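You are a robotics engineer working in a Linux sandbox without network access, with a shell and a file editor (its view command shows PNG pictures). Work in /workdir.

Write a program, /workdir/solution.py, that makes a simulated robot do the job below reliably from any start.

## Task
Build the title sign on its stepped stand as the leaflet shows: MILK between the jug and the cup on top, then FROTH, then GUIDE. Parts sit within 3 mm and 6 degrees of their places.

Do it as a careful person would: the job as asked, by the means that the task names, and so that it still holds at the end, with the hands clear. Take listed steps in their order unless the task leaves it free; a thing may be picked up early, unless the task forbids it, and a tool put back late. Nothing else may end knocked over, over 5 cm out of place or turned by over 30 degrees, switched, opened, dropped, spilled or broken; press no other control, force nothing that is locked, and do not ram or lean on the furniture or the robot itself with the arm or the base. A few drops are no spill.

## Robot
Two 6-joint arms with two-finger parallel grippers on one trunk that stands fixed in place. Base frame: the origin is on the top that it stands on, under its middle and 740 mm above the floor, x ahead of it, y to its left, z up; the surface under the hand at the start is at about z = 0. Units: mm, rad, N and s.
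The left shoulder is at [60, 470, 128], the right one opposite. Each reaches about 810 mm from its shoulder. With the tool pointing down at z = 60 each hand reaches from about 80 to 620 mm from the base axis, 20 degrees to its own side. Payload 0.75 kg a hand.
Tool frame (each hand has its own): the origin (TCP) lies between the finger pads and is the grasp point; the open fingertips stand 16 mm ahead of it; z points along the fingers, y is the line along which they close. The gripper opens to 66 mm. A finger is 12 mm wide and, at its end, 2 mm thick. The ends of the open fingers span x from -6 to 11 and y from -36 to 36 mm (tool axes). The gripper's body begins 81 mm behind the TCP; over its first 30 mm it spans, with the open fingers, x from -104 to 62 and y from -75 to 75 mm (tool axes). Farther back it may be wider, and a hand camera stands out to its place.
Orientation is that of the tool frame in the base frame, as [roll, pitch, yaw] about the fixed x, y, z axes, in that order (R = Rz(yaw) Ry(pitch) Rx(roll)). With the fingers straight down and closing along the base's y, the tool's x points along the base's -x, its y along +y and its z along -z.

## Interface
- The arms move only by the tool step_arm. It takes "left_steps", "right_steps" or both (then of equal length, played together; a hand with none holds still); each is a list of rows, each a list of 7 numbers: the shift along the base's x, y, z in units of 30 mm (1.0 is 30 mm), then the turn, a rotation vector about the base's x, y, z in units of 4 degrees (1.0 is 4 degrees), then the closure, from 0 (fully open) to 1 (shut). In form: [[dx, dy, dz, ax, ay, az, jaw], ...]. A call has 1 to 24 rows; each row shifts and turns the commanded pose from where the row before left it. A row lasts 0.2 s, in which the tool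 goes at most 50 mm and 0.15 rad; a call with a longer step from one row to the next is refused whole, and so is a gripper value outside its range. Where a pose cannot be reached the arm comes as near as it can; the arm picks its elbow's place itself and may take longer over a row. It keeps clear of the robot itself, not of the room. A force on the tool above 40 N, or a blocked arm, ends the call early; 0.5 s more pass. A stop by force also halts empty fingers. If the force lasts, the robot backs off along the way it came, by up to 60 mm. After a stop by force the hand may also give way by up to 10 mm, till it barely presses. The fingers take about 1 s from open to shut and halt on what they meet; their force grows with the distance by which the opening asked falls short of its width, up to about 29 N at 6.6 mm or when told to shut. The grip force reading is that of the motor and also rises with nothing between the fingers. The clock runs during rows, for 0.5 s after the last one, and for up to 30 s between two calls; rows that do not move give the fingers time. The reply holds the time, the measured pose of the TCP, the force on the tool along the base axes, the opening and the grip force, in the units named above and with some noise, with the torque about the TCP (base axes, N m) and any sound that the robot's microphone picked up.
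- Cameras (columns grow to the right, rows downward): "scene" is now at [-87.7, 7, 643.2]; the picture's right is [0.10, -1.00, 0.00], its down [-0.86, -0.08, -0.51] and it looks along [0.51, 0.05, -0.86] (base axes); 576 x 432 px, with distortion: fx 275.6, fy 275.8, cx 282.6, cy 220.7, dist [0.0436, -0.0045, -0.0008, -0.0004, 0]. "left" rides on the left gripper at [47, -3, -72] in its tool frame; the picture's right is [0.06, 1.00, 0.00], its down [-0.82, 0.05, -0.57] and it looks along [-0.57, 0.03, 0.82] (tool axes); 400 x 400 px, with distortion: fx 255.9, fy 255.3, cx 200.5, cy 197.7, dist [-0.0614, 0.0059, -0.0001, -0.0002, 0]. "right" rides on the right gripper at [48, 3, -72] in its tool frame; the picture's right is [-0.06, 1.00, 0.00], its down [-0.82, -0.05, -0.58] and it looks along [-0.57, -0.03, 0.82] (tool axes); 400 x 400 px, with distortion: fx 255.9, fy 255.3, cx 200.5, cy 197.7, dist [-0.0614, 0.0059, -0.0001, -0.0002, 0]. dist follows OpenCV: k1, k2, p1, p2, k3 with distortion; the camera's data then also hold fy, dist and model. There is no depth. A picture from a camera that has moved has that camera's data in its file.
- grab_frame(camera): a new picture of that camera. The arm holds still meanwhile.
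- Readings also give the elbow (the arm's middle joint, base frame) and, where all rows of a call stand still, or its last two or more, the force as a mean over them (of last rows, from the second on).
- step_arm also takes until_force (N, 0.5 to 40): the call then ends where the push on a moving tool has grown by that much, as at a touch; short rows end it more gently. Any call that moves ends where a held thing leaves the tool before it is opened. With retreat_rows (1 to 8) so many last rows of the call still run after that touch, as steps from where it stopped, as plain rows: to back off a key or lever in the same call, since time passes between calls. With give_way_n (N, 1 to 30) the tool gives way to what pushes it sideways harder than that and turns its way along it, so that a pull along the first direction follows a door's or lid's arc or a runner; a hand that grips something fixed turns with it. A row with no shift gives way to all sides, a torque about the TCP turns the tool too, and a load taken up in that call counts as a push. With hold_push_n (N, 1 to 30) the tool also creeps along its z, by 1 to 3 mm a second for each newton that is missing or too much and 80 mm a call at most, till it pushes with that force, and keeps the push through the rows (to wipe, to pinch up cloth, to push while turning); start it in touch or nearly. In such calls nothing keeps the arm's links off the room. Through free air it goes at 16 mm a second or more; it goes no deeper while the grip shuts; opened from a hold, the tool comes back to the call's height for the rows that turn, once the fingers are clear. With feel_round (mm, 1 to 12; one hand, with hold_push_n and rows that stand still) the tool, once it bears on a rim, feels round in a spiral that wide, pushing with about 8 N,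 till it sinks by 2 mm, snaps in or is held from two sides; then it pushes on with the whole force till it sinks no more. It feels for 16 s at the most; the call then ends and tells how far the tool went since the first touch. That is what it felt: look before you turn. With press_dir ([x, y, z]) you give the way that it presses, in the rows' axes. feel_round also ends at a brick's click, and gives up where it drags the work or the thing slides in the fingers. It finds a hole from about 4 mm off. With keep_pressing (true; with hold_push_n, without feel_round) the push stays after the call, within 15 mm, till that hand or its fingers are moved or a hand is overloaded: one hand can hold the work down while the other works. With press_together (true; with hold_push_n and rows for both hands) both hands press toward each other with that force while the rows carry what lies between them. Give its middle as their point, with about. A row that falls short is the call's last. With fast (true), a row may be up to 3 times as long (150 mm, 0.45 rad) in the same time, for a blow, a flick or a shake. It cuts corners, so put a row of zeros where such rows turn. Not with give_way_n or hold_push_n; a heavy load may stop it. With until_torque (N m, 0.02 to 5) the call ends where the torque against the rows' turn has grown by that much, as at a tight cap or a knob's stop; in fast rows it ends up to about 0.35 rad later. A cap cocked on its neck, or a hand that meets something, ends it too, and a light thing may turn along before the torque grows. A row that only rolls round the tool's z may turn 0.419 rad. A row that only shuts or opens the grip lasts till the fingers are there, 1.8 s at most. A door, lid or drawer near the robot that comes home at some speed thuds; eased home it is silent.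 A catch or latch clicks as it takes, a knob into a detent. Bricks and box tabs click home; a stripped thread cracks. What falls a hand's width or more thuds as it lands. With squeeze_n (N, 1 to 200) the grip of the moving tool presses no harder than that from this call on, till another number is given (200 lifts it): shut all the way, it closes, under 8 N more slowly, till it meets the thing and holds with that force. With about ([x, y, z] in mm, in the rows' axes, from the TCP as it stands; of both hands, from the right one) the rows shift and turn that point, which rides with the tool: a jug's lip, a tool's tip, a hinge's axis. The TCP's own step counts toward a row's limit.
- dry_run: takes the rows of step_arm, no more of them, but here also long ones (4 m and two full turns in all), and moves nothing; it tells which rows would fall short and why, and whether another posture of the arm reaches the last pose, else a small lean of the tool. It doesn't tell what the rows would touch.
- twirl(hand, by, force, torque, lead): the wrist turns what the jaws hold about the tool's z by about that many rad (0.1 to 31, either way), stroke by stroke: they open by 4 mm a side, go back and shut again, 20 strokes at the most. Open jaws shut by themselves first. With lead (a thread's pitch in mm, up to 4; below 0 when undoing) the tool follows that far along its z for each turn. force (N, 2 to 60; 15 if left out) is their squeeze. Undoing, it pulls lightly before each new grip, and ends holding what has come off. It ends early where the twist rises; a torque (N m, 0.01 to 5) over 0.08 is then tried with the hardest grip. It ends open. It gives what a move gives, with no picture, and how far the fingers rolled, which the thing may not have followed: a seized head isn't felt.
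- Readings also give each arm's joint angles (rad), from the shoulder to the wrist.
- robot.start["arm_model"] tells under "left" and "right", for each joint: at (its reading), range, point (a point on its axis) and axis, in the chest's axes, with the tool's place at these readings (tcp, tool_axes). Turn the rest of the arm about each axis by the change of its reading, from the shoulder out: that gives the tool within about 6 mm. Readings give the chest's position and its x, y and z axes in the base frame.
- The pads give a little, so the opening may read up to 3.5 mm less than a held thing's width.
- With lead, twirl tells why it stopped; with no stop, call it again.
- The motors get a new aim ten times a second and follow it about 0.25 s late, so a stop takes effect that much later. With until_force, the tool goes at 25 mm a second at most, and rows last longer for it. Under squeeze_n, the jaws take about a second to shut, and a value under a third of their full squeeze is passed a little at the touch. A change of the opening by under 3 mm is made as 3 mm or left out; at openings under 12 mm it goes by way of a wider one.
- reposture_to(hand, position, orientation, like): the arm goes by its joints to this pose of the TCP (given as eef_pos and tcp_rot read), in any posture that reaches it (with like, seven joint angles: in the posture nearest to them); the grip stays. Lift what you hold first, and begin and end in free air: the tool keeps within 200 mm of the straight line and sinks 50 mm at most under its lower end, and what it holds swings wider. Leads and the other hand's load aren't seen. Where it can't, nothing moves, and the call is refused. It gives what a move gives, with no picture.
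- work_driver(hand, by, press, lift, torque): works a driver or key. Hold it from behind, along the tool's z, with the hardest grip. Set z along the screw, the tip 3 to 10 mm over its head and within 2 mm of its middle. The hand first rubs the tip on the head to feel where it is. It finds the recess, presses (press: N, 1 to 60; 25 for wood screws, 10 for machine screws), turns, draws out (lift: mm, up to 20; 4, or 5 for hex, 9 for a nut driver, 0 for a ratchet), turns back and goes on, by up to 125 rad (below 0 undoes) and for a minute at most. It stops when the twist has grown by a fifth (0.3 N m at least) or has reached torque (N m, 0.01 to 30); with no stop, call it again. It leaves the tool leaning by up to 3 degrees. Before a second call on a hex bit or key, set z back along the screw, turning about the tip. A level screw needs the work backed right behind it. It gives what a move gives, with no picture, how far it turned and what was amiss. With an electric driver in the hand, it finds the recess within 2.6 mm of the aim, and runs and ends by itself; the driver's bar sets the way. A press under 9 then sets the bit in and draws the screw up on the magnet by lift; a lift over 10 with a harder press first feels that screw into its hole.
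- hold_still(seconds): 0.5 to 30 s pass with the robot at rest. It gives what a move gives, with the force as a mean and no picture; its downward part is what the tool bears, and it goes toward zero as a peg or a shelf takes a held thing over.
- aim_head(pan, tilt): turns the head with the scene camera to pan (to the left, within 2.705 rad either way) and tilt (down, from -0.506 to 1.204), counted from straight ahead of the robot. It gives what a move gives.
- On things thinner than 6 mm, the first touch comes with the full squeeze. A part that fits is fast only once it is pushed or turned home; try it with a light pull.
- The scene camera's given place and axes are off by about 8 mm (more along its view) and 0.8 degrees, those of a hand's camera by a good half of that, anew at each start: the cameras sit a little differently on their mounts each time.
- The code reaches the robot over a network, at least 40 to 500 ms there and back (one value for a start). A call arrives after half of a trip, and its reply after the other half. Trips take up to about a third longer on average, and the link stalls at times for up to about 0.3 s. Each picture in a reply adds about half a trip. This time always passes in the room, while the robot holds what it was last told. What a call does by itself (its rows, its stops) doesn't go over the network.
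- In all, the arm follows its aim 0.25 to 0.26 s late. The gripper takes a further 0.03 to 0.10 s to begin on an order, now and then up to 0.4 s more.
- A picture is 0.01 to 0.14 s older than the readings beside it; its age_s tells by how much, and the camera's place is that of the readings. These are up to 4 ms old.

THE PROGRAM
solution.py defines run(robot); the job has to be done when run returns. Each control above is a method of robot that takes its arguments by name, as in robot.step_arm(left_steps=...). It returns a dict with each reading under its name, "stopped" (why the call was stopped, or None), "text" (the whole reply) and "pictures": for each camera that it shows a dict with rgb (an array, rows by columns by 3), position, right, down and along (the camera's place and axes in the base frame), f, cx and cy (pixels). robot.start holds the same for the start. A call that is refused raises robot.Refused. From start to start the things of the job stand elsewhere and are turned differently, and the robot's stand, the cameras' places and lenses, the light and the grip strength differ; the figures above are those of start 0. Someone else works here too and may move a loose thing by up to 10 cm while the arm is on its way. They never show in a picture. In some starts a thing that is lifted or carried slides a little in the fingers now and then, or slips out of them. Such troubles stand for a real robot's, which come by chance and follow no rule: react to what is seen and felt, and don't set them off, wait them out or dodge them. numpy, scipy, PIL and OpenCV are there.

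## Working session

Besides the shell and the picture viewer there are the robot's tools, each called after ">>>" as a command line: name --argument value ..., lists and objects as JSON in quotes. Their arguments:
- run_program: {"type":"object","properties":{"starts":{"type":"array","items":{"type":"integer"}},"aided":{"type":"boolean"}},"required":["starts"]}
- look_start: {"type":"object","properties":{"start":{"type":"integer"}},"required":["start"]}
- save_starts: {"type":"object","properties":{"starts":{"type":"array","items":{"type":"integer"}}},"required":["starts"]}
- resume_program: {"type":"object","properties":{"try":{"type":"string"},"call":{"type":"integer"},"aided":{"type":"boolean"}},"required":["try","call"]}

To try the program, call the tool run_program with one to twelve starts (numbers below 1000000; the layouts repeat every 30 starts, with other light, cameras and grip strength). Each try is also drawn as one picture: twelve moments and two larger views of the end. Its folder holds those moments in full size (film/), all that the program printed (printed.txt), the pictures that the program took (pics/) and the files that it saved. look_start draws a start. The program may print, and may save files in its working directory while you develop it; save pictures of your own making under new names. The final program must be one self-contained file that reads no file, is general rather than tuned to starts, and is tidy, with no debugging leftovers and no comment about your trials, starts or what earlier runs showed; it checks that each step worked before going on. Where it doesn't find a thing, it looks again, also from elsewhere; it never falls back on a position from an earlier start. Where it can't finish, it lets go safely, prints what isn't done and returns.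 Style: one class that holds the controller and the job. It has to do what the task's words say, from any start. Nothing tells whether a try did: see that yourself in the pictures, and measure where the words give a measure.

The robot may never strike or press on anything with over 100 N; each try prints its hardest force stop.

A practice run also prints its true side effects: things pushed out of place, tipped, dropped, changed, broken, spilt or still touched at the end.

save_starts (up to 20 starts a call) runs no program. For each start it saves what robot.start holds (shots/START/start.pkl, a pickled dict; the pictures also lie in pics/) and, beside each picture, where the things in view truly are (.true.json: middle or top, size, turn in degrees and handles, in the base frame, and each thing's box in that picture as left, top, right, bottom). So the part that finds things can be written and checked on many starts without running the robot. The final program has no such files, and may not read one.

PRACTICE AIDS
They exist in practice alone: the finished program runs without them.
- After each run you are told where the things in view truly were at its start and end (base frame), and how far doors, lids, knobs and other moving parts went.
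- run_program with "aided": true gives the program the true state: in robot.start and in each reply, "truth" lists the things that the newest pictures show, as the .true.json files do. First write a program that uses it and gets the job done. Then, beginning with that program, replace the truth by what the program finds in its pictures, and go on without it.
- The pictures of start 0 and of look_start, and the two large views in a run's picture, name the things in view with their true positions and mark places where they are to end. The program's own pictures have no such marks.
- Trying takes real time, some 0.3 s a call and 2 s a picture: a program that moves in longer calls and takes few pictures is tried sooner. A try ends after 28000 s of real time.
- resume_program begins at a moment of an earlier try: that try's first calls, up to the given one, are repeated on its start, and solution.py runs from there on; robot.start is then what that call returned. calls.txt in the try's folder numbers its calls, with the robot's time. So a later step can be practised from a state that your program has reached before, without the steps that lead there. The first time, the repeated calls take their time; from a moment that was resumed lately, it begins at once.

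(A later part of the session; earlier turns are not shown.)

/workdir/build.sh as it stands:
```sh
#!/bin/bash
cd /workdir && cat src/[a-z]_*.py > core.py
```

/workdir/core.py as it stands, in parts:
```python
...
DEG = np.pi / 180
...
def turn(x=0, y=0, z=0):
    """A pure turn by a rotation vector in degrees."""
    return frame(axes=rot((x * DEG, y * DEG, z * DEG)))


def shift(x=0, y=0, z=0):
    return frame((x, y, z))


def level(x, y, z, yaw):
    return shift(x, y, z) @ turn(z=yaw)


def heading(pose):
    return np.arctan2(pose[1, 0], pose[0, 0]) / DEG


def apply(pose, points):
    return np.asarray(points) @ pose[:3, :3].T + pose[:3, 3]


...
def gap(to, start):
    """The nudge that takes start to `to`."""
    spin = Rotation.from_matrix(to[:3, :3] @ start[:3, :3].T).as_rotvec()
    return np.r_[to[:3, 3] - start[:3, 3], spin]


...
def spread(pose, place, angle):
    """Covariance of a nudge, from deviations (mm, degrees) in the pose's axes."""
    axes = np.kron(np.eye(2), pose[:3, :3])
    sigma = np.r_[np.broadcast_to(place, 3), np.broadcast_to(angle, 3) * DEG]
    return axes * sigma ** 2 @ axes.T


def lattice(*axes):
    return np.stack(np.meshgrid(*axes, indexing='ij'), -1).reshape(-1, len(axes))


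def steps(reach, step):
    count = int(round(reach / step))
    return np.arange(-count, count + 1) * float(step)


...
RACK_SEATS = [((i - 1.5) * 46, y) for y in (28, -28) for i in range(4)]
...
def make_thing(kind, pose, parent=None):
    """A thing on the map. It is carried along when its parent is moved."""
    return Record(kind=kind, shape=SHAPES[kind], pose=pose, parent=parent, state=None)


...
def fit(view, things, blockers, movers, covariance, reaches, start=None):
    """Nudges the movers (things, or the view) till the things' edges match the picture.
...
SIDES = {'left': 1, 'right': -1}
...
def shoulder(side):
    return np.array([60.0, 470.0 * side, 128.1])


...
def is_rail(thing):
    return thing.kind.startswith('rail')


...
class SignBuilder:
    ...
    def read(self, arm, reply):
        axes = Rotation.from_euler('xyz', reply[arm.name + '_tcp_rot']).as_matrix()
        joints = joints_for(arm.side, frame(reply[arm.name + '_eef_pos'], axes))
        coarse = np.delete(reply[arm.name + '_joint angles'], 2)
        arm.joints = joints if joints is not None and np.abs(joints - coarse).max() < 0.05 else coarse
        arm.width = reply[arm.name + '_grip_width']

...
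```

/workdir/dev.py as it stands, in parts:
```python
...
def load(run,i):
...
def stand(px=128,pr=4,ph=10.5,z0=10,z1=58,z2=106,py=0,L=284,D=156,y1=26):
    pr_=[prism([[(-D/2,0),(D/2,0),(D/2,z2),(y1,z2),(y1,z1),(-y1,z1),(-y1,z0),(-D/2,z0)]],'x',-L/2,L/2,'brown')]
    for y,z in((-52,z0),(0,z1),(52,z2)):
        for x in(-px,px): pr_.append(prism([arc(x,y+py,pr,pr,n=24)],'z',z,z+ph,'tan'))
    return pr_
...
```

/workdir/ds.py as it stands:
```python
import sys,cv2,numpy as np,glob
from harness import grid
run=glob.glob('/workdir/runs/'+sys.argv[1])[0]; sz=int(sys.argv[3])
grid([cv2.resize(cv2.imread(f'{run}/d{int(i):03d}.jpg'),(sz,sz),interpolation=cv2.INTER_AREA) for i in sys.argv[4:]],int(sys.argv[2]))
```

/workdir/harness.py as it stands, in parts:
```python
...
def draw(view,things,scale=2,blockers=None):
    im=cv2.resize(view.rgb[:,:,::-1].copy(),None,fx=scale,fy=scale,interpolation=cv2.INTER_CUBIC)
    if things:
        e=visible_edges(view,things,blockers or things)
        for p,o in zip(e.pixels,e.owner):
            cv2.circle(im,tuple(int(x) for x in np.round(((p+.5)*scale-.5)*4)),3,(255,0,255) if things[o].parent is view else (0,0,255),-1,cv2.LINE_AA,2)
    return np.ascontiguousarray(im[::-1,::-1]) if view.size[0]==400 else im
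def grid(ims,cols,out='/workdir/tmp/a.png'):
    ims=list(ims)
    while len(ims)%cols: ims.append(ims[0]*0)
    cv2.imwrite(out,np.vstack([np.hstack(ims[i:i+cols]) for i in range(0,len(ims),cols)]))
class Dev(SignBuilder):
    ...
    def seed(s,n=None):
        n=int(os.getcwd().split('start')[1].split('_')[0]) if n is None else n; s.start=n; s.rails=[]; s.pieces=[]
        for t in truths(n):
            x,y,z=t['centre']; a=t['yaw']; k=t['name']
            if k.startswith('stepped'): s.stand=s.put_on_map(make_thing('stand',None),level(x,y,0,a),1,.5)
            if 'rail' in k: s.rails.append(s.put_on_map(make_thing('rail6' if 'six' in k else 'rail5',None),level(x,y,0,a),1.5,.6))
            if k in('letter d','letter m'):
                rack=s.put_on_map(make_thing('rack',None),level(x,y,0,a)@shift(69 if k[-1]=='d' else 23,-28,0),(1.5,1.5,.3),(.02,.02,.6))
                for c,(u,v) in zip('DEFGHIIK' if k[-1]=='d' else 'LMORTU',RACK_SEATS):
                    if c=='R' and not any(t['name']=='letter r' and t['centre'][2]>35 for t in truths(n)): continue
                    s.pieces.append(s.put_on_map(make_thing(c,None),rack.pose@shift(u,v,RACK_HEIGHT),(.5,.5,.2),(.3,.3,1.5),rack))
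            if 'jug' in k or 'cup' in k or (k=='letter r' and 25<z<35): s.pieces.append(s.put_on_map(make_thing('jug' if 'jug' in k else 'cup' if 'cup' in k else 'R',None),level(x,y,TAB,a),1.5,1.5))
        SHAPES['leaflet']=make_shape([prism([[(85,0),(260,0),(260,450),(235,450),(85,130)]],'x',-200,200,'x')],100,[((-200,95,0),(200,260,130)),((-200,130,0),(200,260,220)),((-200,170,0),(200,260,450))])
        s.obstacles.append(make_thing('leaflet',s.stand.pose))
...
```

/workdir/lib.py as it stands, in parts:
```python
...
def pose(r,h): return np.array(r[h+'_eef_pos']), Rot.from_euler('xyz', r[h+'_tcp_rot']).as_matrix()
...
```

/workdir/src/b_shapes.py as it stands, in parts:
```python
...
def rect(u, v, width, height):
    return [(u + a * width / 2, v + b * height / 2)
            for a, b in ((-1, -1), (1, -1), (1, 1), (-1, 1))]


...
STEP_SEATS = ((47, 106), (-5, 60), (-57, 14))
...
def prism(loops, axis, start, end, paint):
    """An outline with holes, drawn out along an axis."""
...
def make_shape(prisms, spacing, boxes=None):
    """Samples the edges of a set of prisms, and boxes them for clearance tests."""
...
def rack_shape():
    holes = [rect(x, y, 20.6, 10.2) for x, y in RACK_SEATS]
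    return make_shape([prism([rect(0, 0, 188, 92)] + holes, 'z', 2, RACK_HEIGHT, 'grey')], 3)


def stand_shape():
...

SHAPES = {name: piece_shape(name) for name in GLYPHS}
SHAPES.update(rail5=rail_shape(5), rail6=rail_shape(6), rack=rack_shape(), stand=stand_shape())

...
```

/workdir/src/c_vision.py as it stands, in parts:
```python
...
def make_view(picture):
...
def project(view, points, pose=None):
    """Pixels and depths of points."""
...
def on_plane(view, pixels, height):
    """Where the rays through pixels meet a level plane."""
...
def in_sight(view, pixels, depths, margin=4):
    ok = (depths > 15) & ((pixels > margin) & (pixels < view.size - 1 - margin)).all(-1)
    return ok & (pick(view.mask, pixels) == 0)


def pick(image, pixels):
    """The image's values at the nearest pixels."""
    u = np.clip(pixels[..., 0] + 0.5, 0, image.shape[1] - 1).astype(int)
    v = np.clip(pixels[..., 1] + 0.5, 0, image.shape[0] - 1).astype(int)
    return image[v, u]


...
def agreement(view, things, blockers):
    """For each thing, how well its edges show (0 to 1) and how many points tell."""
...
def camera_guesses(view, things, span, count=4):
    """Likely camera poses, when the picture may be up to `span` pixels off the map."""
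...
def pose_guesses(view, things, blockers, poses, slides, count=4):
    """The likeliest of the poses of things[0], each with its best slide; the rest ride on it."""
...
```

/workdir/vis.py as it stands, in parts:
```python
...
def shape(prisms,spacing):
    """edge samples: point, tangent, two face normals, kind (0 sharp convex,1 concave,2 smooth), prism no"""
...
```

View /workdir/tmp/a.png

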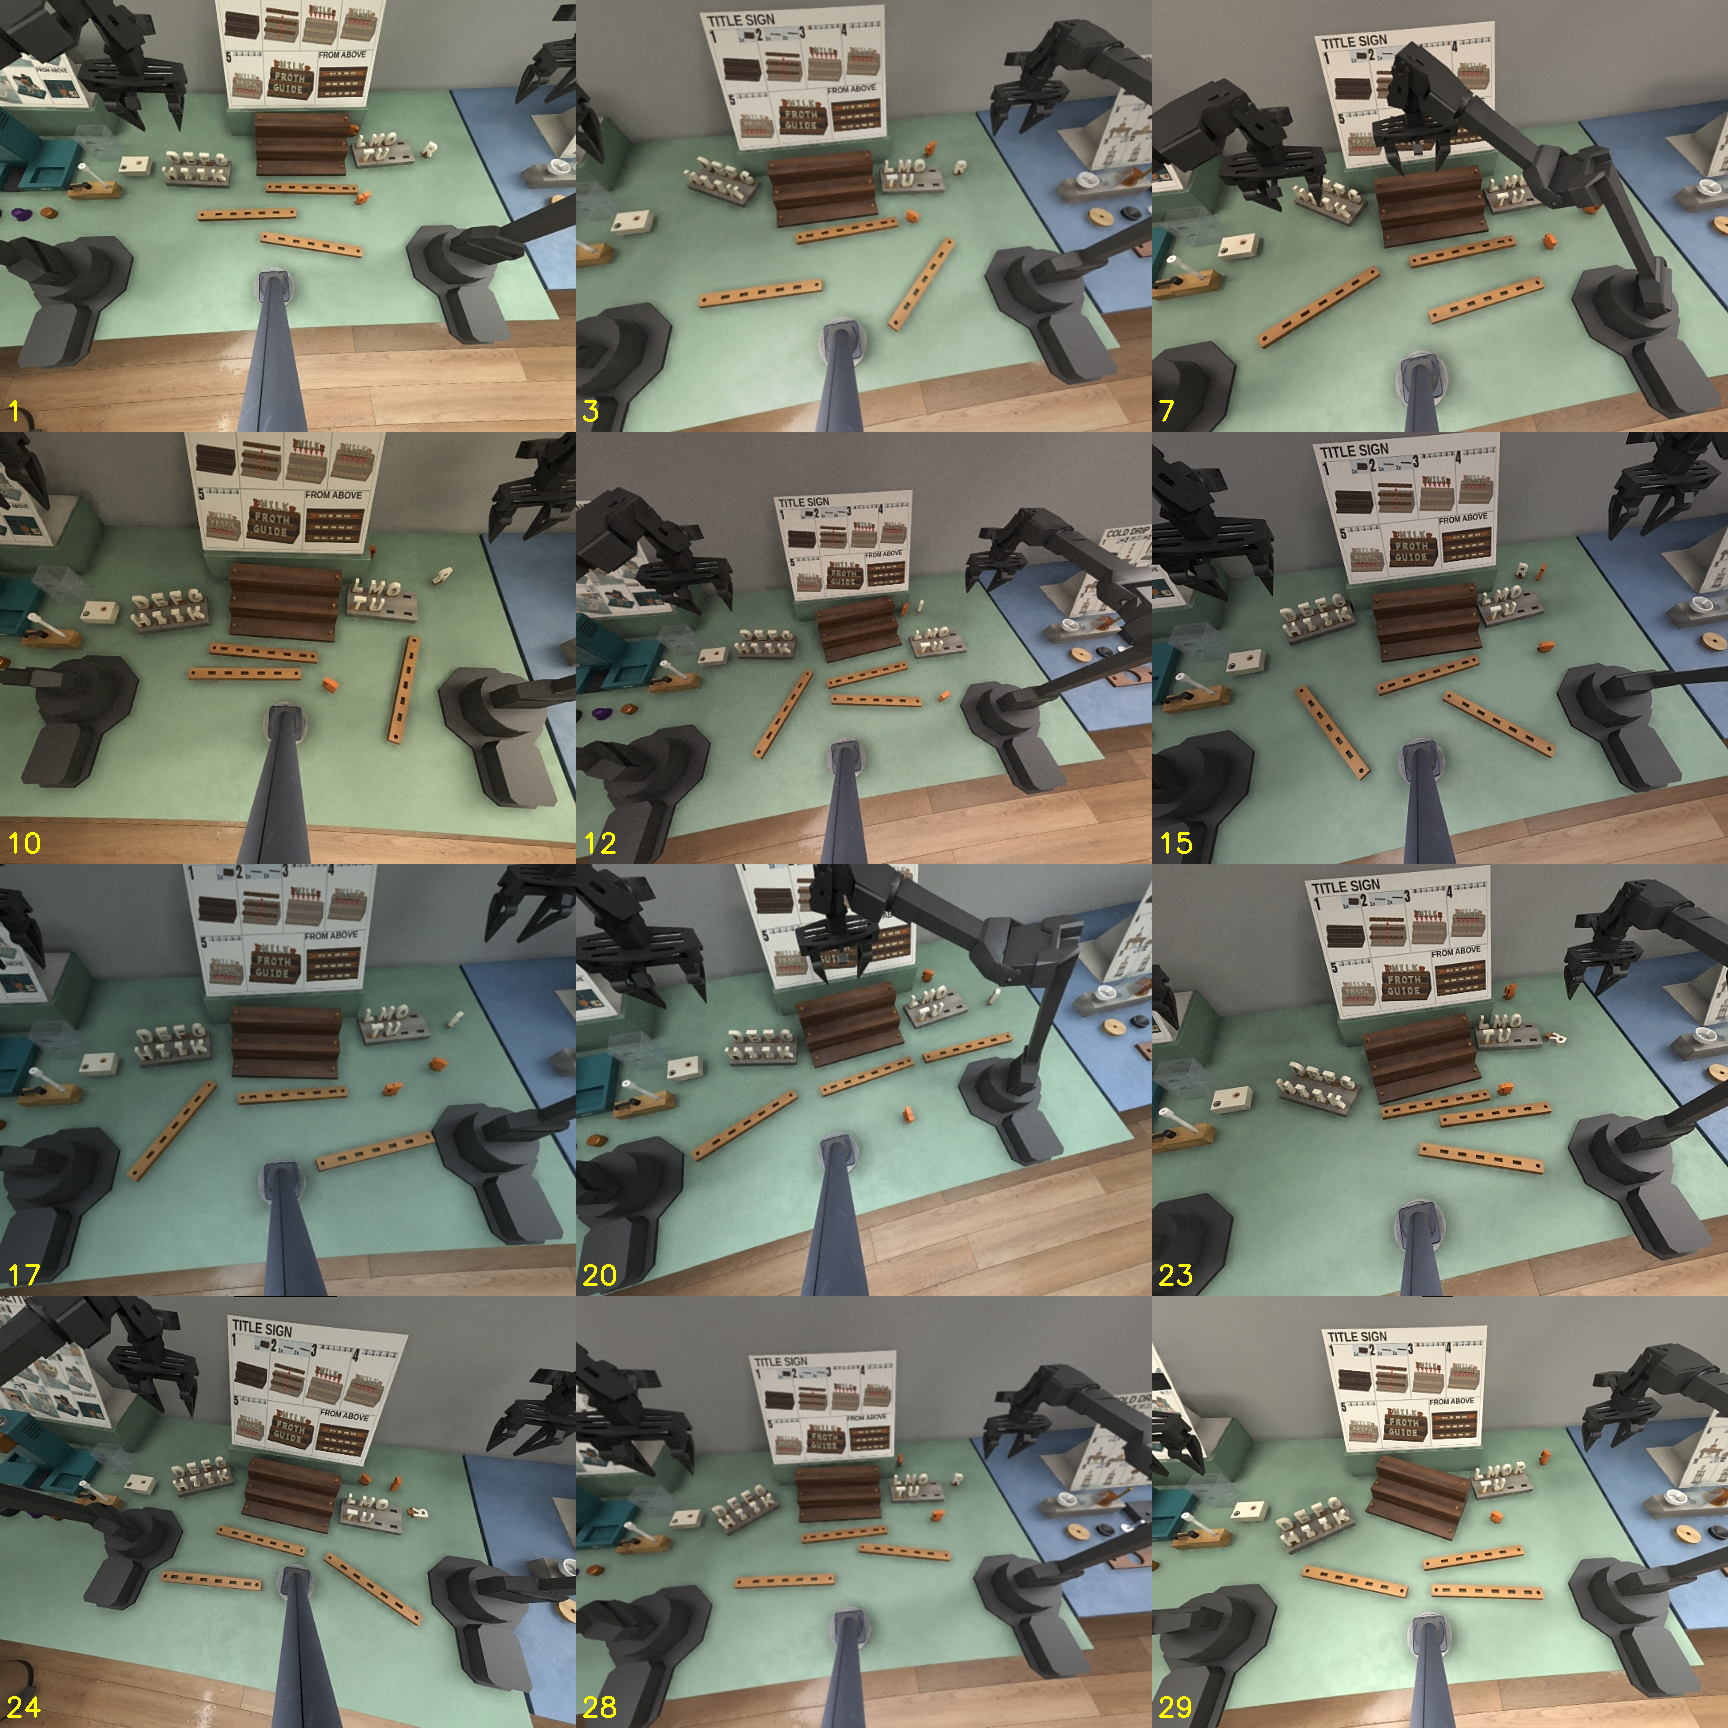

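```bash
cd /workdir && cat > t17.py <<'E'
from harness import *
class Fake:
    def __init__(s,n): s.start=pickle.load(open(f'/workdir/shots/{n}/start.pkl','rb'))
def scene(n):
    s=Dev(Fake(n)); s.seed(n); v=make_view(s.robot.start['pictures']['scene']); th=s.things
    best=(-1,None); p0=v.pose
    for g in camera_guesses(v,th,12):
        v.pose=g; fit(v,th,th,[v],spread(v.pose,8,1),(4,3,2,2)); sc,c=agreement(v,th,th); sc=sc@c/c.sum()
        if sc>best[0]: best=(sc,v.pose)
    v.pose=best[1]; return s,v,best[0],gap(v.pose,p0)
if __name__=='__main__':
    ims=[]
    for n in (3,24,29,12):
        s,v,sc,g=scene(n); print(n,sc,g[:3],g[3:]/DEG)
        c=project(v,apply(s.stand.pose,(0,150,200)))[0].astype(int); x0=c[0]-140; y0=max(0,c[1]-110); print(x0,y0)
        im=cv2.resize(v.rgb[y0:y0+220,x0:x0+280,::-1],None,fx=3.2,fy=3.2,interpolation=cv2.INTER_CUBIC); ims.append(im)
    grid(ims,2)
E
python t17.py
```

```text
3 0.7670035167088343 [-2.41 -2.29 -1.27] [-0.54  0.43 -0.04]
97 0
24 0.7781174137211123 [ 0.53  7.01 -8.1 ] [-0.11 -0.28  0.03]
162 17
29 0.8044637039236786 [ 2.4   3.99 -5.9 ] [-0.29 -0.26  0.01]
142 18
12 0.7785361722305749 [-1.42 -2.01 11.22] [-0.71  0.   -1.01]
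130 25
```

View /workdir/tmp/a.png

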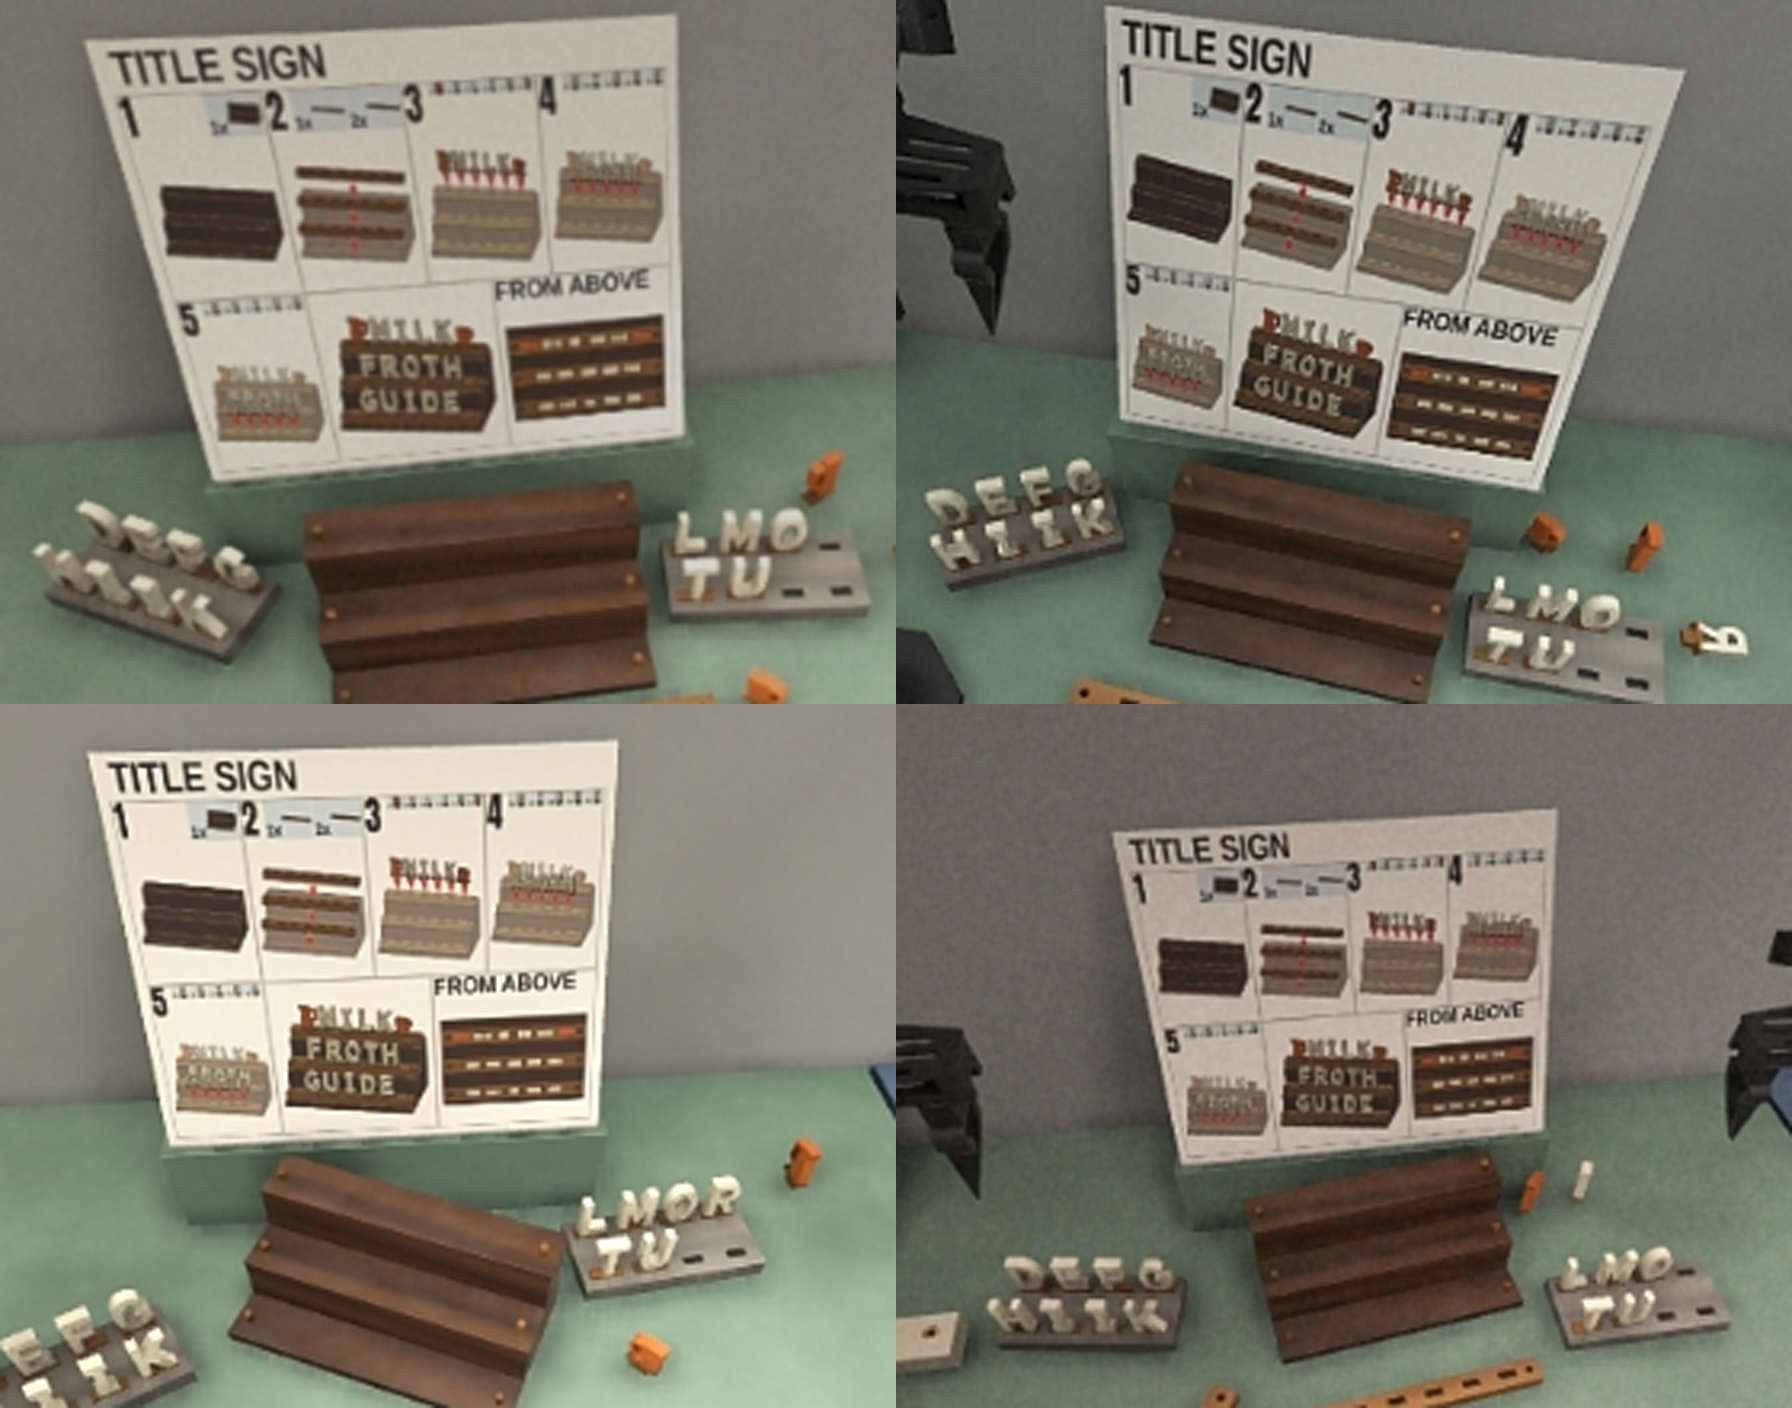

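```bash
cd /workdir && cat > t18.py <<'E'
from t17 import *
D={3:((97,0),(0,0),[(85,41),(676,15),(684,435),(216,481)],None),24:((162,17),(896,0),[(1106,6),(1685,71),(1538,491),(1120,418)],None),
29:((142,18),(0,704),[(88,753),(618,741),(598,1126),(171,1146)],[(162,1152),(188,1224)]),12:((130,25),(896,704),[(1113,832),(1557,809),(1544,1131),(1183,1163)],[(1175,1169),(1194,1230)])}
V={n:scene(n) for n in D}
def res(p):
    W,L,a,z,wr,yr=p[:6]; out=[]
    for i,(n,(o,c,px,rs)) in enumerate(D.items()):
        T=level(*p[6+3*i:8+3*i],0,p[8+3*i]); top=(L*np.sin(a*DEG),z+L*np.cos(a*DEG))
        P=[(-W/2,*top),(W/2,*top),(W/2,0,z),(-W/2,0,z)]+([(-wr/2,yr,z),(-wr/2,yr,0)] if rs else [])
        q=(np.array(px+(rs or []))-c+.5)/3.2-.5+o; out.append((project(V[n][1],apply(T,P))[0]-q).ravel())
    return np.concatenate(out)
r=least_squares(res,[400,300,25,100,410,-5]+[500,0,-90]*4); print(r.x,np.abs(r.fun).max())
for i,n in enumerate(D): print(n,V[n][0].stand.pose[:2,3],heading(V[n][0].stand.pose))
E
python t18.py; python ds.py 010_start0 2 800 69 29 2>/dev/null; ls runs/010_start0/pics | head -5
```

```text
[422.53 302.39  29.98 100.38 439.29  -7.44 532.12   9.07 -89.8  381.22  59.16 -92.61 531.84   8.85 -90.01 532.23 -91.46 -90.04] 0.45034726546577986
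3 [399.   0.] -90.0
24 [257.  57.] -94.0
29 [377.  14.] -116.00000000000001
12 [408. -96.] -82.0
000_left.json
000_left.png
000_right.json
000_right.png
000_scene.json
```

```bash
cd /workdir && python - <<'E'
p='src/b_shapes.py'; s=open(p).read()
s=s.replace('''SHAPES = {name''','''def leaflet_shape():
    """The leaflet leaning back on its riser; the origin lies under its lower edge."""
    sheet = [(0, 100), (3, 100), (153, 360), (150, 361)]
    boxes = [((-220, -8, 0), (220, 175, 102))]
    boxes += [((-212, 15 * i, 100), (212, 160, 127 + 26 * i)) for i in range(10)]
    return make_shape([prism([sheet], 'x', -211, 211, 'paper'),
                       prism([rect(0, 84, 440, 182)], 'z', 0, 99, 'green')], 5, boxes)


SHAPES = {name''').replace("rack=rack_shape(), stand=stand_shape())","rack=rack_shape(), stand=stand_shape(),\n              leaflet=leaflet_shape())")
open(p,'w').write(s)
p='harness.py'; s=open(p).read()
a=s.index("        SHAPES['leaflet']"); b=s.index("    mlog=[]")
open(p,'w').write(s[:a]+s[b:])
E
./build.sh; cat > t19.py <<'E'
from t17 import *
from collections import defaultdict
S=defaultdict(list)
for n in range(40):
    s,v,sc,g=scene(n); im=cv2.GaussianBlur(v.image,(0,0),.6)+4
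    def col(P):
        px,d=project(v,P); return pick(im,px[in_sight(v,px,d)])
    t=np.median(col(lattice(np.arange(50,330,10),np.arange(-330,330,10),[0])),0); S['table abs'].append([np.log(t[0]/t[1]),np.log(t[2]/t[1]),t[1]/100])
    def add(k,P):
        c=np.log(col(P)/t); f=np.c_[c[:,0]-c[:,1],c[:,2]-c[:,1],c[:,1]]
        if len(f): S[k].append(np.median(f,0))
    for y in(-400,400): add('table',lattice(np.arange(170,250,10),[y-20,y,y+20],[0]))
    for th in s.things:
        if is_rail(th): add('rail',apply(th.pose,lattice(np.arange(-120,120,10),[-9,9],[16])))
        if th.kind=='stand':
            for y,z in STEP_SEATS: add('stand top',apply(th.pose,lattice(np.arange(-110,110,10),[y],[z])))
            add('stand front',apply(th.pose,lattice(np.arange(-110,110,10),[26],[80])))
        if th.kind=='rack': add('rack',apply(th.pose,lattice(np.arange(-90,90,10),[-41],[20])))
        if th.kind in('jug','cup'): add('orange',apply(th.pose,lattice([-6,-3,0],[0],[20,25,30])))
        if th.kind in 'TEF': add('white top',apply(th.pose,lattice([-6,0,6],[0],[46])))
        if th.kind in 'HLM': add('white face',apply(th.pose,lattice([-11],[-6],[15,25,35])))
for k,f in S.items(): print(k,len(f),*np.percentile(f,(3,50,97),axis=0).T)
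E
python t19.py
```

```text
table abs 40 [-0.15 -0.09 -0.02] [-0.2  -0.14 -0.08] [1.22 1.53 1.95]
table 80 [-0.09 -0.05  0.05] [-0.03 -0.    0.03] [-0.17 -0.01  0.18]
stand top 120 [0.33 0.38 0.42] [-0.1  -0.07 -0.03] [-1.06 -0.91 -0.72]
stand front 40 [0.44 0.47 0.5 ] [-0.23 -0.2  -0.17] [-1.69 -1.55 -1.37]
rail 120 [0.33 0.38 0.42] [-0.28 -0.24 -0.19] [-0.36 -0.13  0.05]
rack 78 [0.1  0.15 0.17] [0.02 0.04 0.08] [-0.65 -0.32  0.  ]
white top 118 [0.08 0.13 0.17] [-0.    0.02  0.1 ] [0.13 0.3  0.55]
white face 116 [0.08 0.15 0.19] [-0.04 -0.02  0.02] [-0.29 -0.08  0.16]
orange 41 [0.34 0.7  0.76] [-0.66 -0.57 -0.05] [-1.16 -0.58 -0.17]
```

```bash
cd /workdir && cat > src/d_find.py <<'E'
# ---------------------------------------------------------------- finding things

GRID_X, GRID_Y = np.arange(-160, 720, 4.0), np.arange(-640, 640, 4.0)
# Paint, height and apparent size of the large things as the head sees them.
FOOTPRINTS = {'stand': ('brown', 60, 284, 210), 'rack': ('pale', 25, 188, 115),
              'rail': ('tan', 14, 280, 30)}


def paint_masks(view):
    """Sorts the pixels by colour, judged against the green of the table."""
    logs = np.log(cv2.GaussianBlur(view.image, (0, 0), 0.7) + 4)
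    red, blue, light = logs[..., 0] - logs[..., 1], logs[..., 2] - logs[..., 1], logs[..., 1]
    lit, table = (light > 4) & (view.mask == 0), np.array([-0.14, -0.14, 5.0])
    for _ in range(5):
        near = lit & (np.hypot(red - table[0], blue - table[1]) < 0.08)
        if near.sum() > 500:
            table = np.array([np.median(part[near]) for part in (red, blue, light)])
    red, blue, light = red - table[0], blue - table[1], light - table[2]
    masks = {'green': (red < 0.09) & (red > -0.17) & (np.abs(blue) < 0.1) & (light > -0.8),
             'pale': (red > 0.075) & (red < 0.25) & (np.abs(blue) < 0.14) & (light > -0.75),
             'tan': (red > 0.25) & (red < 0.52) & (blue < -0.13) & (light > -0.6),
             'brown': (red > 0.25) & (red < 0.6) & (light < -0.55),
             'orange': (red > 0.56) & (blue < -0.36) & (light > -1.3)}
    masks['white'] = masks['pale'] & (light > -0.4)
    return {paint: mask & (view.mask == 0) for paint, mask in masks.items()}


def silhouettes(view, things, margin=1):
    """The pixels that the things' prisms cover, taken as boxes."""
    mask = np.zeros(view.mask.shape, np.uint8)
    for thing in things:
        for solid in thing.shape.prisms:
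            if solid.paint == 'green':
                continue
            corners = lattice(*zip(solid.low, solid.high))
            if thing.kind == 'stand' and solid.paint == 'brown':
                corners = np.array([(u, v, w) for u, v in solid.a for w in (solid.low[2], solid.high[2])])
            pixels, depths = project(view, apply(thing.pose, corners @ solid.axes))
            if (depths > 15).sum() > 2:
                hull = cv2.convexHull(pixels[depths > 15].clip(-3000, 3000).round().astype(np.int32))
                cv2.fillConvexPoly(mask, hull, 1)
    return cv2.dilate(mask, np.ones((2 * margin + 1,) * 2, np.uint8)) > 0


def footprint_matches(view, mask, height, length, width, count):
    """Level poses at which a rectangle of this size is best filled by the mask."""
    pixels, depths = project(view, lattice(GRID_X, GRID_Y, [height]))
    plan = (pick(mask, pixels) & in_sight(view, pixels, depths)).reshape(len(GRID_X), -1).astype(np.float32)
    offsets, yaws, fills = steps(np.hypot(length, width) / 2 + 16, 4), np.arange(-180, 0, 3), []
    for yaw in yaws:
        local = np.abs(apply(turn(z=-yaw), lattice(offsets, offsets, [0]))[:, :2])
        beyond = (local - (length / 2, width / 2)).max(1).reshape(len(offsets), -1)
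        body, rim = beyond <= 0, (beyond > 4) & (beyond < 16)
        fills.append(cv2.filter2D(plan, -1, body / body.sum() - 0.6 * rim / rim.sum(),
                                  borderType=cv2.BORDER_CONSTANT))
    best, way, found = np.max(fills, 0), np.argmax(fills, 0), []
    while len(found) < count and best.max() > 0.3:
        i, j = np.unravel_index(best.argmax(), best.shape)
        found.append(level(GRID_X[i], GRID_Y[j], 0, yaws[way[i, j]]))
        local = np.abs(apply(inv(found[-1]), lattice(GRID_X, GRID_Y, [0]))[:, :2])
        best[(local < (length * 0.7, width * 0.8)).all(1).reshape(best.shape)] = 0
    return found


def sightings(view, things):
    """Paint and middle pixel of each patch of a piece's colour that the things don't explain."""
    masks, found = paint_masks(view), []
    for paint in ('orange', 'white'):
        alike = [t for t in things if paint == 'white' or t.kind in ('jug', 'cup', 'leaflet')]
        mask = masks[paint] & ~silhouettes(view, alike, 2)
        joined = cv2.morphologyEx(mask.astype(np.uint8), cv2.MORPH_CLOSE, np.ones((3, 3)))
        count, labels, stats, middles = cv2.connectedComponentsWithStats(joined)
        for i in range(1, count):
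            place = on_plane(view, middles[i], 25)[0]
            scale = norm(place - view.pose[:3, 3]) / view.focal[0]
            area, extent = stats[i, 4] * scale ** 2, stats[i, 2:4].max() * scale
            if area < (60 if paint == 'orange' else 120) or extent > 95 or not within_reach(place):
                continue
            patch = (labels == i).astype(np.uint8)
            ring = cv2.dilate(patch, np.ones((11, 11))) > cv2.dilate(patch, np.ones((5, 5)))
            merit = masks['green'][ring].mean() + min(area / 500, 1) + (paint == 'orange')
            found.append(Record(paint=paint, place=place, pixel=middles[i], merit=merit))
    return sorted(found, key=lambda sighting: -sighting.merit)


def within_reach(place):
    return (place[0] > -120 and abs(place[1]) < 640
            and min(norm((place - shoulder(side))[:2]) for side in SIDES.values()) < 720)


def best_fit(view, thing, blockers, guesses, place, angle, reaches=(4, 2, 2)):
    """Fits one thing from each guess; returns the best evidence, score and pose."""
    best = -np.inf, 0.0, thing.pose
    for guess in guesses:
        thing.pose = guess
        fit(view, [thing], blockers + [thing], [thing], spread(np.eye(4), place, angle), reaches)
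        (score,), (count,) = agreement(view, [thing], blockers + [thing])
        if (score - 0.4) * count > best[0] and count > 5:
            best = (score - 0.4) * count, score * count / (count + 5), thing.pose
    return best


def level_slides(reach, step):
    return lattice(steps(reach, step), steps(reach, step), [0])


E
./build.sh; cat > t20.py <<'E'
from t17 import *
import sys
ims=[]
for n in range(int(sys.argv[1]),int(sys.argv[2])):
    s,v,sc,g=scene(n); M=paint_masks(v); found=[]; msg=[]; t0=time.time()
    for kind,cnt in(('stand',1),('leaflet',1),('rack',2),('rail',3)):
        if kind=='leaflet':
            t=make_thing(kind,None); p=found[0].pose[:3,3]; t.pose=level(p[0]+140,p[1],0,-90)
            G=pose_guesses(v,[t],found,[t.pose@turn(z=a) for a in steps(16,2)],level_slides(130,5))
            e,sc,t.pose=best_fit(v,t,found,G,(10,10,3),(.05,.05,3)); found.append(t); msg.append('leaf %.2f %s'%(sc,np.r_[t.pose[:2,3]-p[:2],heading(t.pose)].round())); continue
        paint,*size=FOOTPRINTS[kind]
        for P in footprint_matches(v,M[paint]&~silhouettes(v,found),*size,cnt+2):
            best=None
            for k in (('rail5','rail6') if kind=='rail' else (kind,)):
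                t=make_thing(k,P); riders=[make_thing('M',P@shift(*q,20),t) for q in RACK_SEATS] if k=='rack' else []
                G=pose_guesses(v,[t],found,[P@turn(z=a) for a in steps(9 if kind!='rail' else 3,1.5)],level_slides(40 if kind!='rail' else 16,2.5),3)
                r=best_fit(v,t,found,G,(8,8,.3),(.05,.05,3))
                if best is None or r[0]>best[0]: best=r+(k,); 
            t=make_thing(best[3],best[2]); d=min([(norm(u.pose[:2,3]-t.pose[:2,3]),u.kind) for u in s.things if u.kind[:4]==kind[:4]] or [(999,'')])
            msg.append('%s %.2f %s'%(t.kind,best[1],'ok' if d[0]<5 and d[1]==t.kind else 'BAD%.0f'%d[0]))
            if best[1]>.45: found.append(t)
    S=sightings(v,s.things[:0]+found+[p for p in s.pieces if p.parent])
    print(n,'%.1fs'%(time.time()-t0),'|'.join(msg),[(x.paint[0],round(x.merit,1),*x.place[:2].round().astype(int).tolist()) for x in S])
    im=draw(v,found,1)
    for x in S: cv2.circle(im,tuple(x.pixel.astype(int)),10,(255,0,0) if x.paint=='white' else (0,255,255),1)
    cv2.putText(im,str(n),(5,420),0,.9,(0,255,255),2); ims.append(im)
grid(ims[:12],3)
E
python t20.py 0 12
```

```text
0 1.9s stand 0.82 ok|stand 0.37 BAD334|leaf 0.69 [130.   6. -90.]|rack 0.63 ok|rack 0.63 ok|rack 0.25 BAD556|rack 0.28 BAD287|rail5 0.90 ok|rail5 0.88 ok|rail6 0.91 ok|rail6 0.15 BAD342|rail5 0.30 BAD293 [('o', np.float64(2.9), 291, -190), ('o', np.float64(2.7), 271, -296), ('w', np.float64(1.8), 278, -301), ('w', np.float64(1.7), 294, -193), ('w', np.float64(1.6), 47, -1), ('w', np.float64(1.6), -3, -43), ('w', np.float64(1.6), -3, 41), ('o', np.float64(1.2), 263, 45), ('o', np.float64(1.2), 170, -178), ('o', np.float64(1.2), 146, -257)]
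1 1.9s stand 0.83 ok|stand 0.39 BAD231|leaf 0.72 [101.   8. -90.]|rack 0.66 ok|rack 0.63 ok|rack 0.19 BAD486|rack 0.15 BAD488|rail5 0.88 ok|rail5 0.90 ok|rail6 0.87 ok|rail5 0.15 BAD419|rail5 0.12 BAD368 [('o', np.float64(2.7), 231, 605), ('o', np.float64(2.6), 246, -266), ('o', np.float64(2.5), 515, -283), ('w', np.float64(2.0), 421, -517), ('w', np.float64(1.7), 248, -272), ('w', np.float64(1.6), 47, 1), ('w', np.float64(1.6), -2, 42), ('w', np.float64(1.6), 235, 615), ('w', np.float64(1.6), -2, -42), ('o', np.float64(1.4), 293, -103), ('o', np.float64(1.3), 287, -182), ('o', np.float64(1.3), 295, -62), ('o', np.float64(1.3), 296, -22), ('o', np.float64(1.3), 289, -142), ('o', np.float64(1.3), 211, 28), ('o', np.float64(1.3), 211, 150), ('o', np.float64(1.2), 210, 109), ('w', np.float64(0.7), -90, 379), ('w', np.float64(0.3), 29, 16)]
2 2.0s stand 0.82 ok|stand 0.38 BAD349|leaf 0.78 [125. -17. -90.]|rack 0.69 ok|rack 0.60 ok|rack 0.18 BAD497|rack 0.18 BAD366|rail5 0.85 ok|rail5 0.90 ok|rail6 0.89 ok|rail5 0.26 BAD342|rail5 0.39 BAD395 [('o', np.float64(2.7), 159, -299), ('o', np.float64(2.4), 218, -255), ('w', np.float64(2.0), 326, -450), ('w', np.float64(1.9), 224, -260), ('w', np.float64(1.8), 164, -306), ('w', np.float64(1.6), 47, -1), ('w', np.float64(1.6), -1, 43), ('o', np.float64(1.2), 204, 123), ('w', np.float64(0.8), 154, -455)]
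3 1.9s stand 0.77 ok|stand 0.38 BAD331|leaf 0.76 [130.   9. -90.]|rack 0.67 ok|rack 0.55 ok|rack 0.14 BAD539|rack 0.19 BAD284|rail5 0.84 ok|rail6 0.91 ok|rail5 0.89 ok [('o', np.float64(2.9), 535, -355), ('o', np.float64(2.7), 287, -227), ('w', np.float64(2.0), 446, -425), ('w', np.float64(1.8), 291, -231), ('w', np.float64(1.8), 549, -366), ('w', np.float64(1.6), 47, 1), ('w', np.float64(1.6), 1, 43), ('w', np.float64(1.4), 325, 596), ('o', np.float64(1.2), 276, -27), ('o', np.float64(1.2), 273, 15), ('w', np.float64(0.9), 29, 7)]
4 1.9s stand 0.81 ok|leaf 0.75 [136.  -4. -90.]|rack 0.67 ok|rack 0.63 ok|rack 0.21 BAD336|rack 0.23 BAD487|rail5 0.84 ok|rail6 0.90 ok|rail5 0.87 ok|rail5 0.16 BAD360|rail5 0.28 BAD291 [('o', np.float64(2.8), 230, 600), ('o', np.float64(2.8), 182, -385), ('o', np.float64(2.7), 495, -284), ('w', np.float64(1.8), 189, -394), ('w', np.float64(1.6), 47, 0), ('w', np.float64(1.6), -35, -570), ('w', np.float64(1.6), 423, -477), ('w', np.float64(1.5), 115, -608), ('w', np.float64(1.5), 353, 522), ('w', np.float64(0.9), 31, 3), ('w', np.float64(0.3), 547, -627)]
5 2.0s stand 0.75 ok|leaf 0.60 [122.  17. -90.]|rack 0.56 ok|rack 0.15 BAD888|rack 0.33 BAD586|rack 0.22 BAD782|rail5 0.89 ok|rail6 0.92 ok|rail5 0.84 ok|rail6 0.11 BAD402|rail5 0.10 BAD322 [('o', np.float64(2.8), 230, 603), ('o', np.float64(2.4), 348, -311), ('o', np.float64(2.2), 565, -404), ('w', np.float64(1.6), 567, -408), ('w', np.float64(1.6), 48, 2), ('w', np.float64(1.6), -4, -41), ('w', np.float64(1.6), -1, 43), ('o', np.float64(1.3), 248, -267), ('o', np.float64(1.3), 261, -144), ('o', np.float64(1.3), 253, -224), ('o', np.float64(1.3), 257, -187), ('w', np.float64(1.3), 408, -584), ('o', np.float64(1.3), 265, -104), ('w', np.float64(1.2), 426, -304), ('o', np.float64(1.2), 276, 106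), ('o', np.float64(1.2), 237, 120), ('w', np.float64(1.0), 418, -380), ('w', np.float64(1.0), 384, -515), ('w', np.float64(1.0), 238, 620), ('w', np.float64(0.9), 146, -507)]
6 2.0s stand 0.79 ok|stand 0.34 BAD230|leaf 0.65 [108.   4. -90.]|rack 0.65 ok|rack 0.17 BAD555|rack 0.63 ok|rack 0.17 BAD547|rail5 0.90 ok|rail5 0.87 ok|rail6 0.89 ok|rail6 0.13 BAD308|rail5 0.24 BAD254 [('o', np.float64(2.8), 283, -388), ('o', np.float64(2.6), 358, -235), ('w', np.float64(1.9), 558, -326), ('w', np.float64(1.8), 289, -393), ('w', np.float64(1.6), 0, 44), ('w', np.float64(1.6), -5, -42), ('w', np.float64(1.5), 48, 1), ('o', np.float64(1.3), 266, -54), ('o', np.float64(1.3), 280, 26), ('o', np.float64(1.3), 286, 65), ('o', np.float64(1.3), 251, -134), ('o', np.float64(1.3), 272, -14), ('o', np.float64(1.3), 149, -257), ('o', np.float64(1.2), 259, -92), ('o', np.float64(1.2), 103, 185), ('o', np.float64(1.2), 228, -239), ('o', np.float64(1.2), 110, -264), ('o', np.float64(1.2), 71, -273), ('w', np.float64(1.0), 345, -241), ('w', np.float64(0.9), -90, 592)]
7 1.8s stand 0.82 ok|leaf 0.75 [133.   2. -90.]|rack 0.58 ok|rack 0.19 BAD485|rack 0.20 BAD244|rack 0.60 BAD54|rail5 0.86 ok|rail5 0.94 ok|rail6 0.90 ok [('o', np.float64(2.9), 248, -372), ('o', np.float64(2.5), 323, -525), ('w', np.float64(1.5), 250, -377), ('o', np.float64(1.4), 175, 233), ('o', np.float64(1.3), 193, 196), ('o', np.float64(1.3), 158, 268), ('o', np.float64(1.3), 264, -128), ('o', np.float64(1.3), 227, 124), ('o', np.float64(1.2), 262, -87), ('w', np.float64(1.2), 128, -588), ('o', np.float64(1.2), 268, -208), ('o', np.float64(1.2), 138, 310), ('w', np.float64(0.8), 319, -547), ('w', np.float64(0.7), 429, -600), ('w', np.float64(0.6), 321, 552), ('w', np.float64(0.6), 28, 8)]
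8 1.9s stand 0.78 ok|leaf 0.60 [111.  13. -90.]|rack 0.66 ok|rack 0.60 ok|rack 0.12 BAD271|rack 0.21 BAD487|rail5 0.85 ok|rail5 0.92 ok|rail6 0.90 ok|rail5 0.15 BAD516|rail5 0.24 BAD456 [('o', np.float64(2.8), 289, -495), ('o', np.float64(2.8), 321, -383), ('w', np.float64(1.8), 295, -502), ('w', np.float64(1.5), 4, 45), ('w', np.float64(1.4), 637, 617), ('o', np.float64(1.2), 283, -26), ('o', np.float64(1.2), 281, -107), ('o', np.float64(1.2), 223, -172), ('o', np.float64(1.2), 279, -189), ('o', np.float64(1.2), 282, -66), ('o', np.float64(1.2), 280, -149), ('w', np.float64(1.1), 313, -394), ('w', np.float64(1.0), 702, 617), ('w', np.float64(1.0), 476, -534), ('w', np.float64(0.6), 404, -635)]
9 2.0s stand 0.82 ok|leaf 0.76 [125.  14. -88.]|rack 0.67 ok|rack 0.61 ok|rack 0.19 BAD530|rack 0.16 BAD597|rail5 0.90 ok|rail6 0.89 ok|rail5 0.85 ok|rail5 0.18 BAD503|rail5 0.27 BAD433 [('o', np.float64(2.8), 334, -427), ('o', np.float64(2.7), 319, -364), ('w', np.float64(2.0), 563, -490), ('w', np.float64(1.7), 339, -432), ('w', np.float64(1.6), 47, 0), ('w', np.float64(1.4), 351, 578), ('o', np.float64(1.3), 319, 214), ('o', np.float64(1.2), 315, 173), ('w', np.float64(0.9), 302, -368), ('w', np.float64(0.9), 276, 611), ('w', np.float64(0.8), -90, 551)]
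10 1.9s stand 0.79 ok|stand 0.40 BAD322|leaf 0.61 [130.   8. -90.]|rack 0.07 BAD383|rack 0.09 BAD406|rack 0.05 BAD317|rack 0.66 ok|rail5 0.82 ok|rail5 0.82 ok|rail6 0.86 ok|rail6 0.31 BAD37 [('o', np.float64(2.9), 98, -105), ('o', np.float64(2.3), 526, -245), ('w', np.float64(2.0), 436, -434), ('w', np.float64(1.6), 101, -106), ('w', np.float64(1.6), 0, 44), ('w', np.float64(1.6), -5, -42), ('w', np.float64(1.5), 49, 1), ('w', np.float64(1.3), 130, -536), ('o', np.float64(1.3), 180, 42), ('o', np.float64(1.2), 184, 123), ('o', np.float64(1.2), 182, 82), ('o', np.float64(1.2), 187, 162), ('o', np.float64(1.2), 175, -39), ('o', np.float64(1.2), 176, 0), ('o', np.float64(1.1), 183, -310), ('o', np.float64(1.1), 122, 105), ('o', np.float64(1.1), 125, 23)]
11 1.8s stand 0.78 ok|stand 0.38 BAD338|leaf 0.65 [117. -10. -90.]|rack 0.66 ok|rack 0.53 ok|rack 0.19 BAD419|rack 0.05 BAD387|rail5 0.84 ok|rail5 0.92 ok|rail6 0.87 ok [('o', np.float64(2.8), 423, -246), ('o', np.float64(2.6), 190, -135), ('w', np.float64(1.8), 428, -351), ('w', np.float64(1.7), 190, -137), ('w', np.float64(1.6), 48, 1), ('w', np.float64(1.6), -7, -39), ('w', np.float64(1.6), 2, 44), ('o', np.float64(1.3), 131, -323), ('o', np.float64(1.2), 170, -317), ('o', np.float64(1.2), 92, -330), ('o', np.float64(1.2), 52, -335), ('o', np.float64(1.2), 12, -342), ('o', np.float64(1.2), 232, 163), ('o', np.float64(1.2), 225, 122), ('w', np.float64(0.9), 434, -266), ('w', np.float64(0.5), 768, 379), ('w', np.float64(0.3), 763, 358), ('w', np.float64(0.2), 751, 402)]
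```

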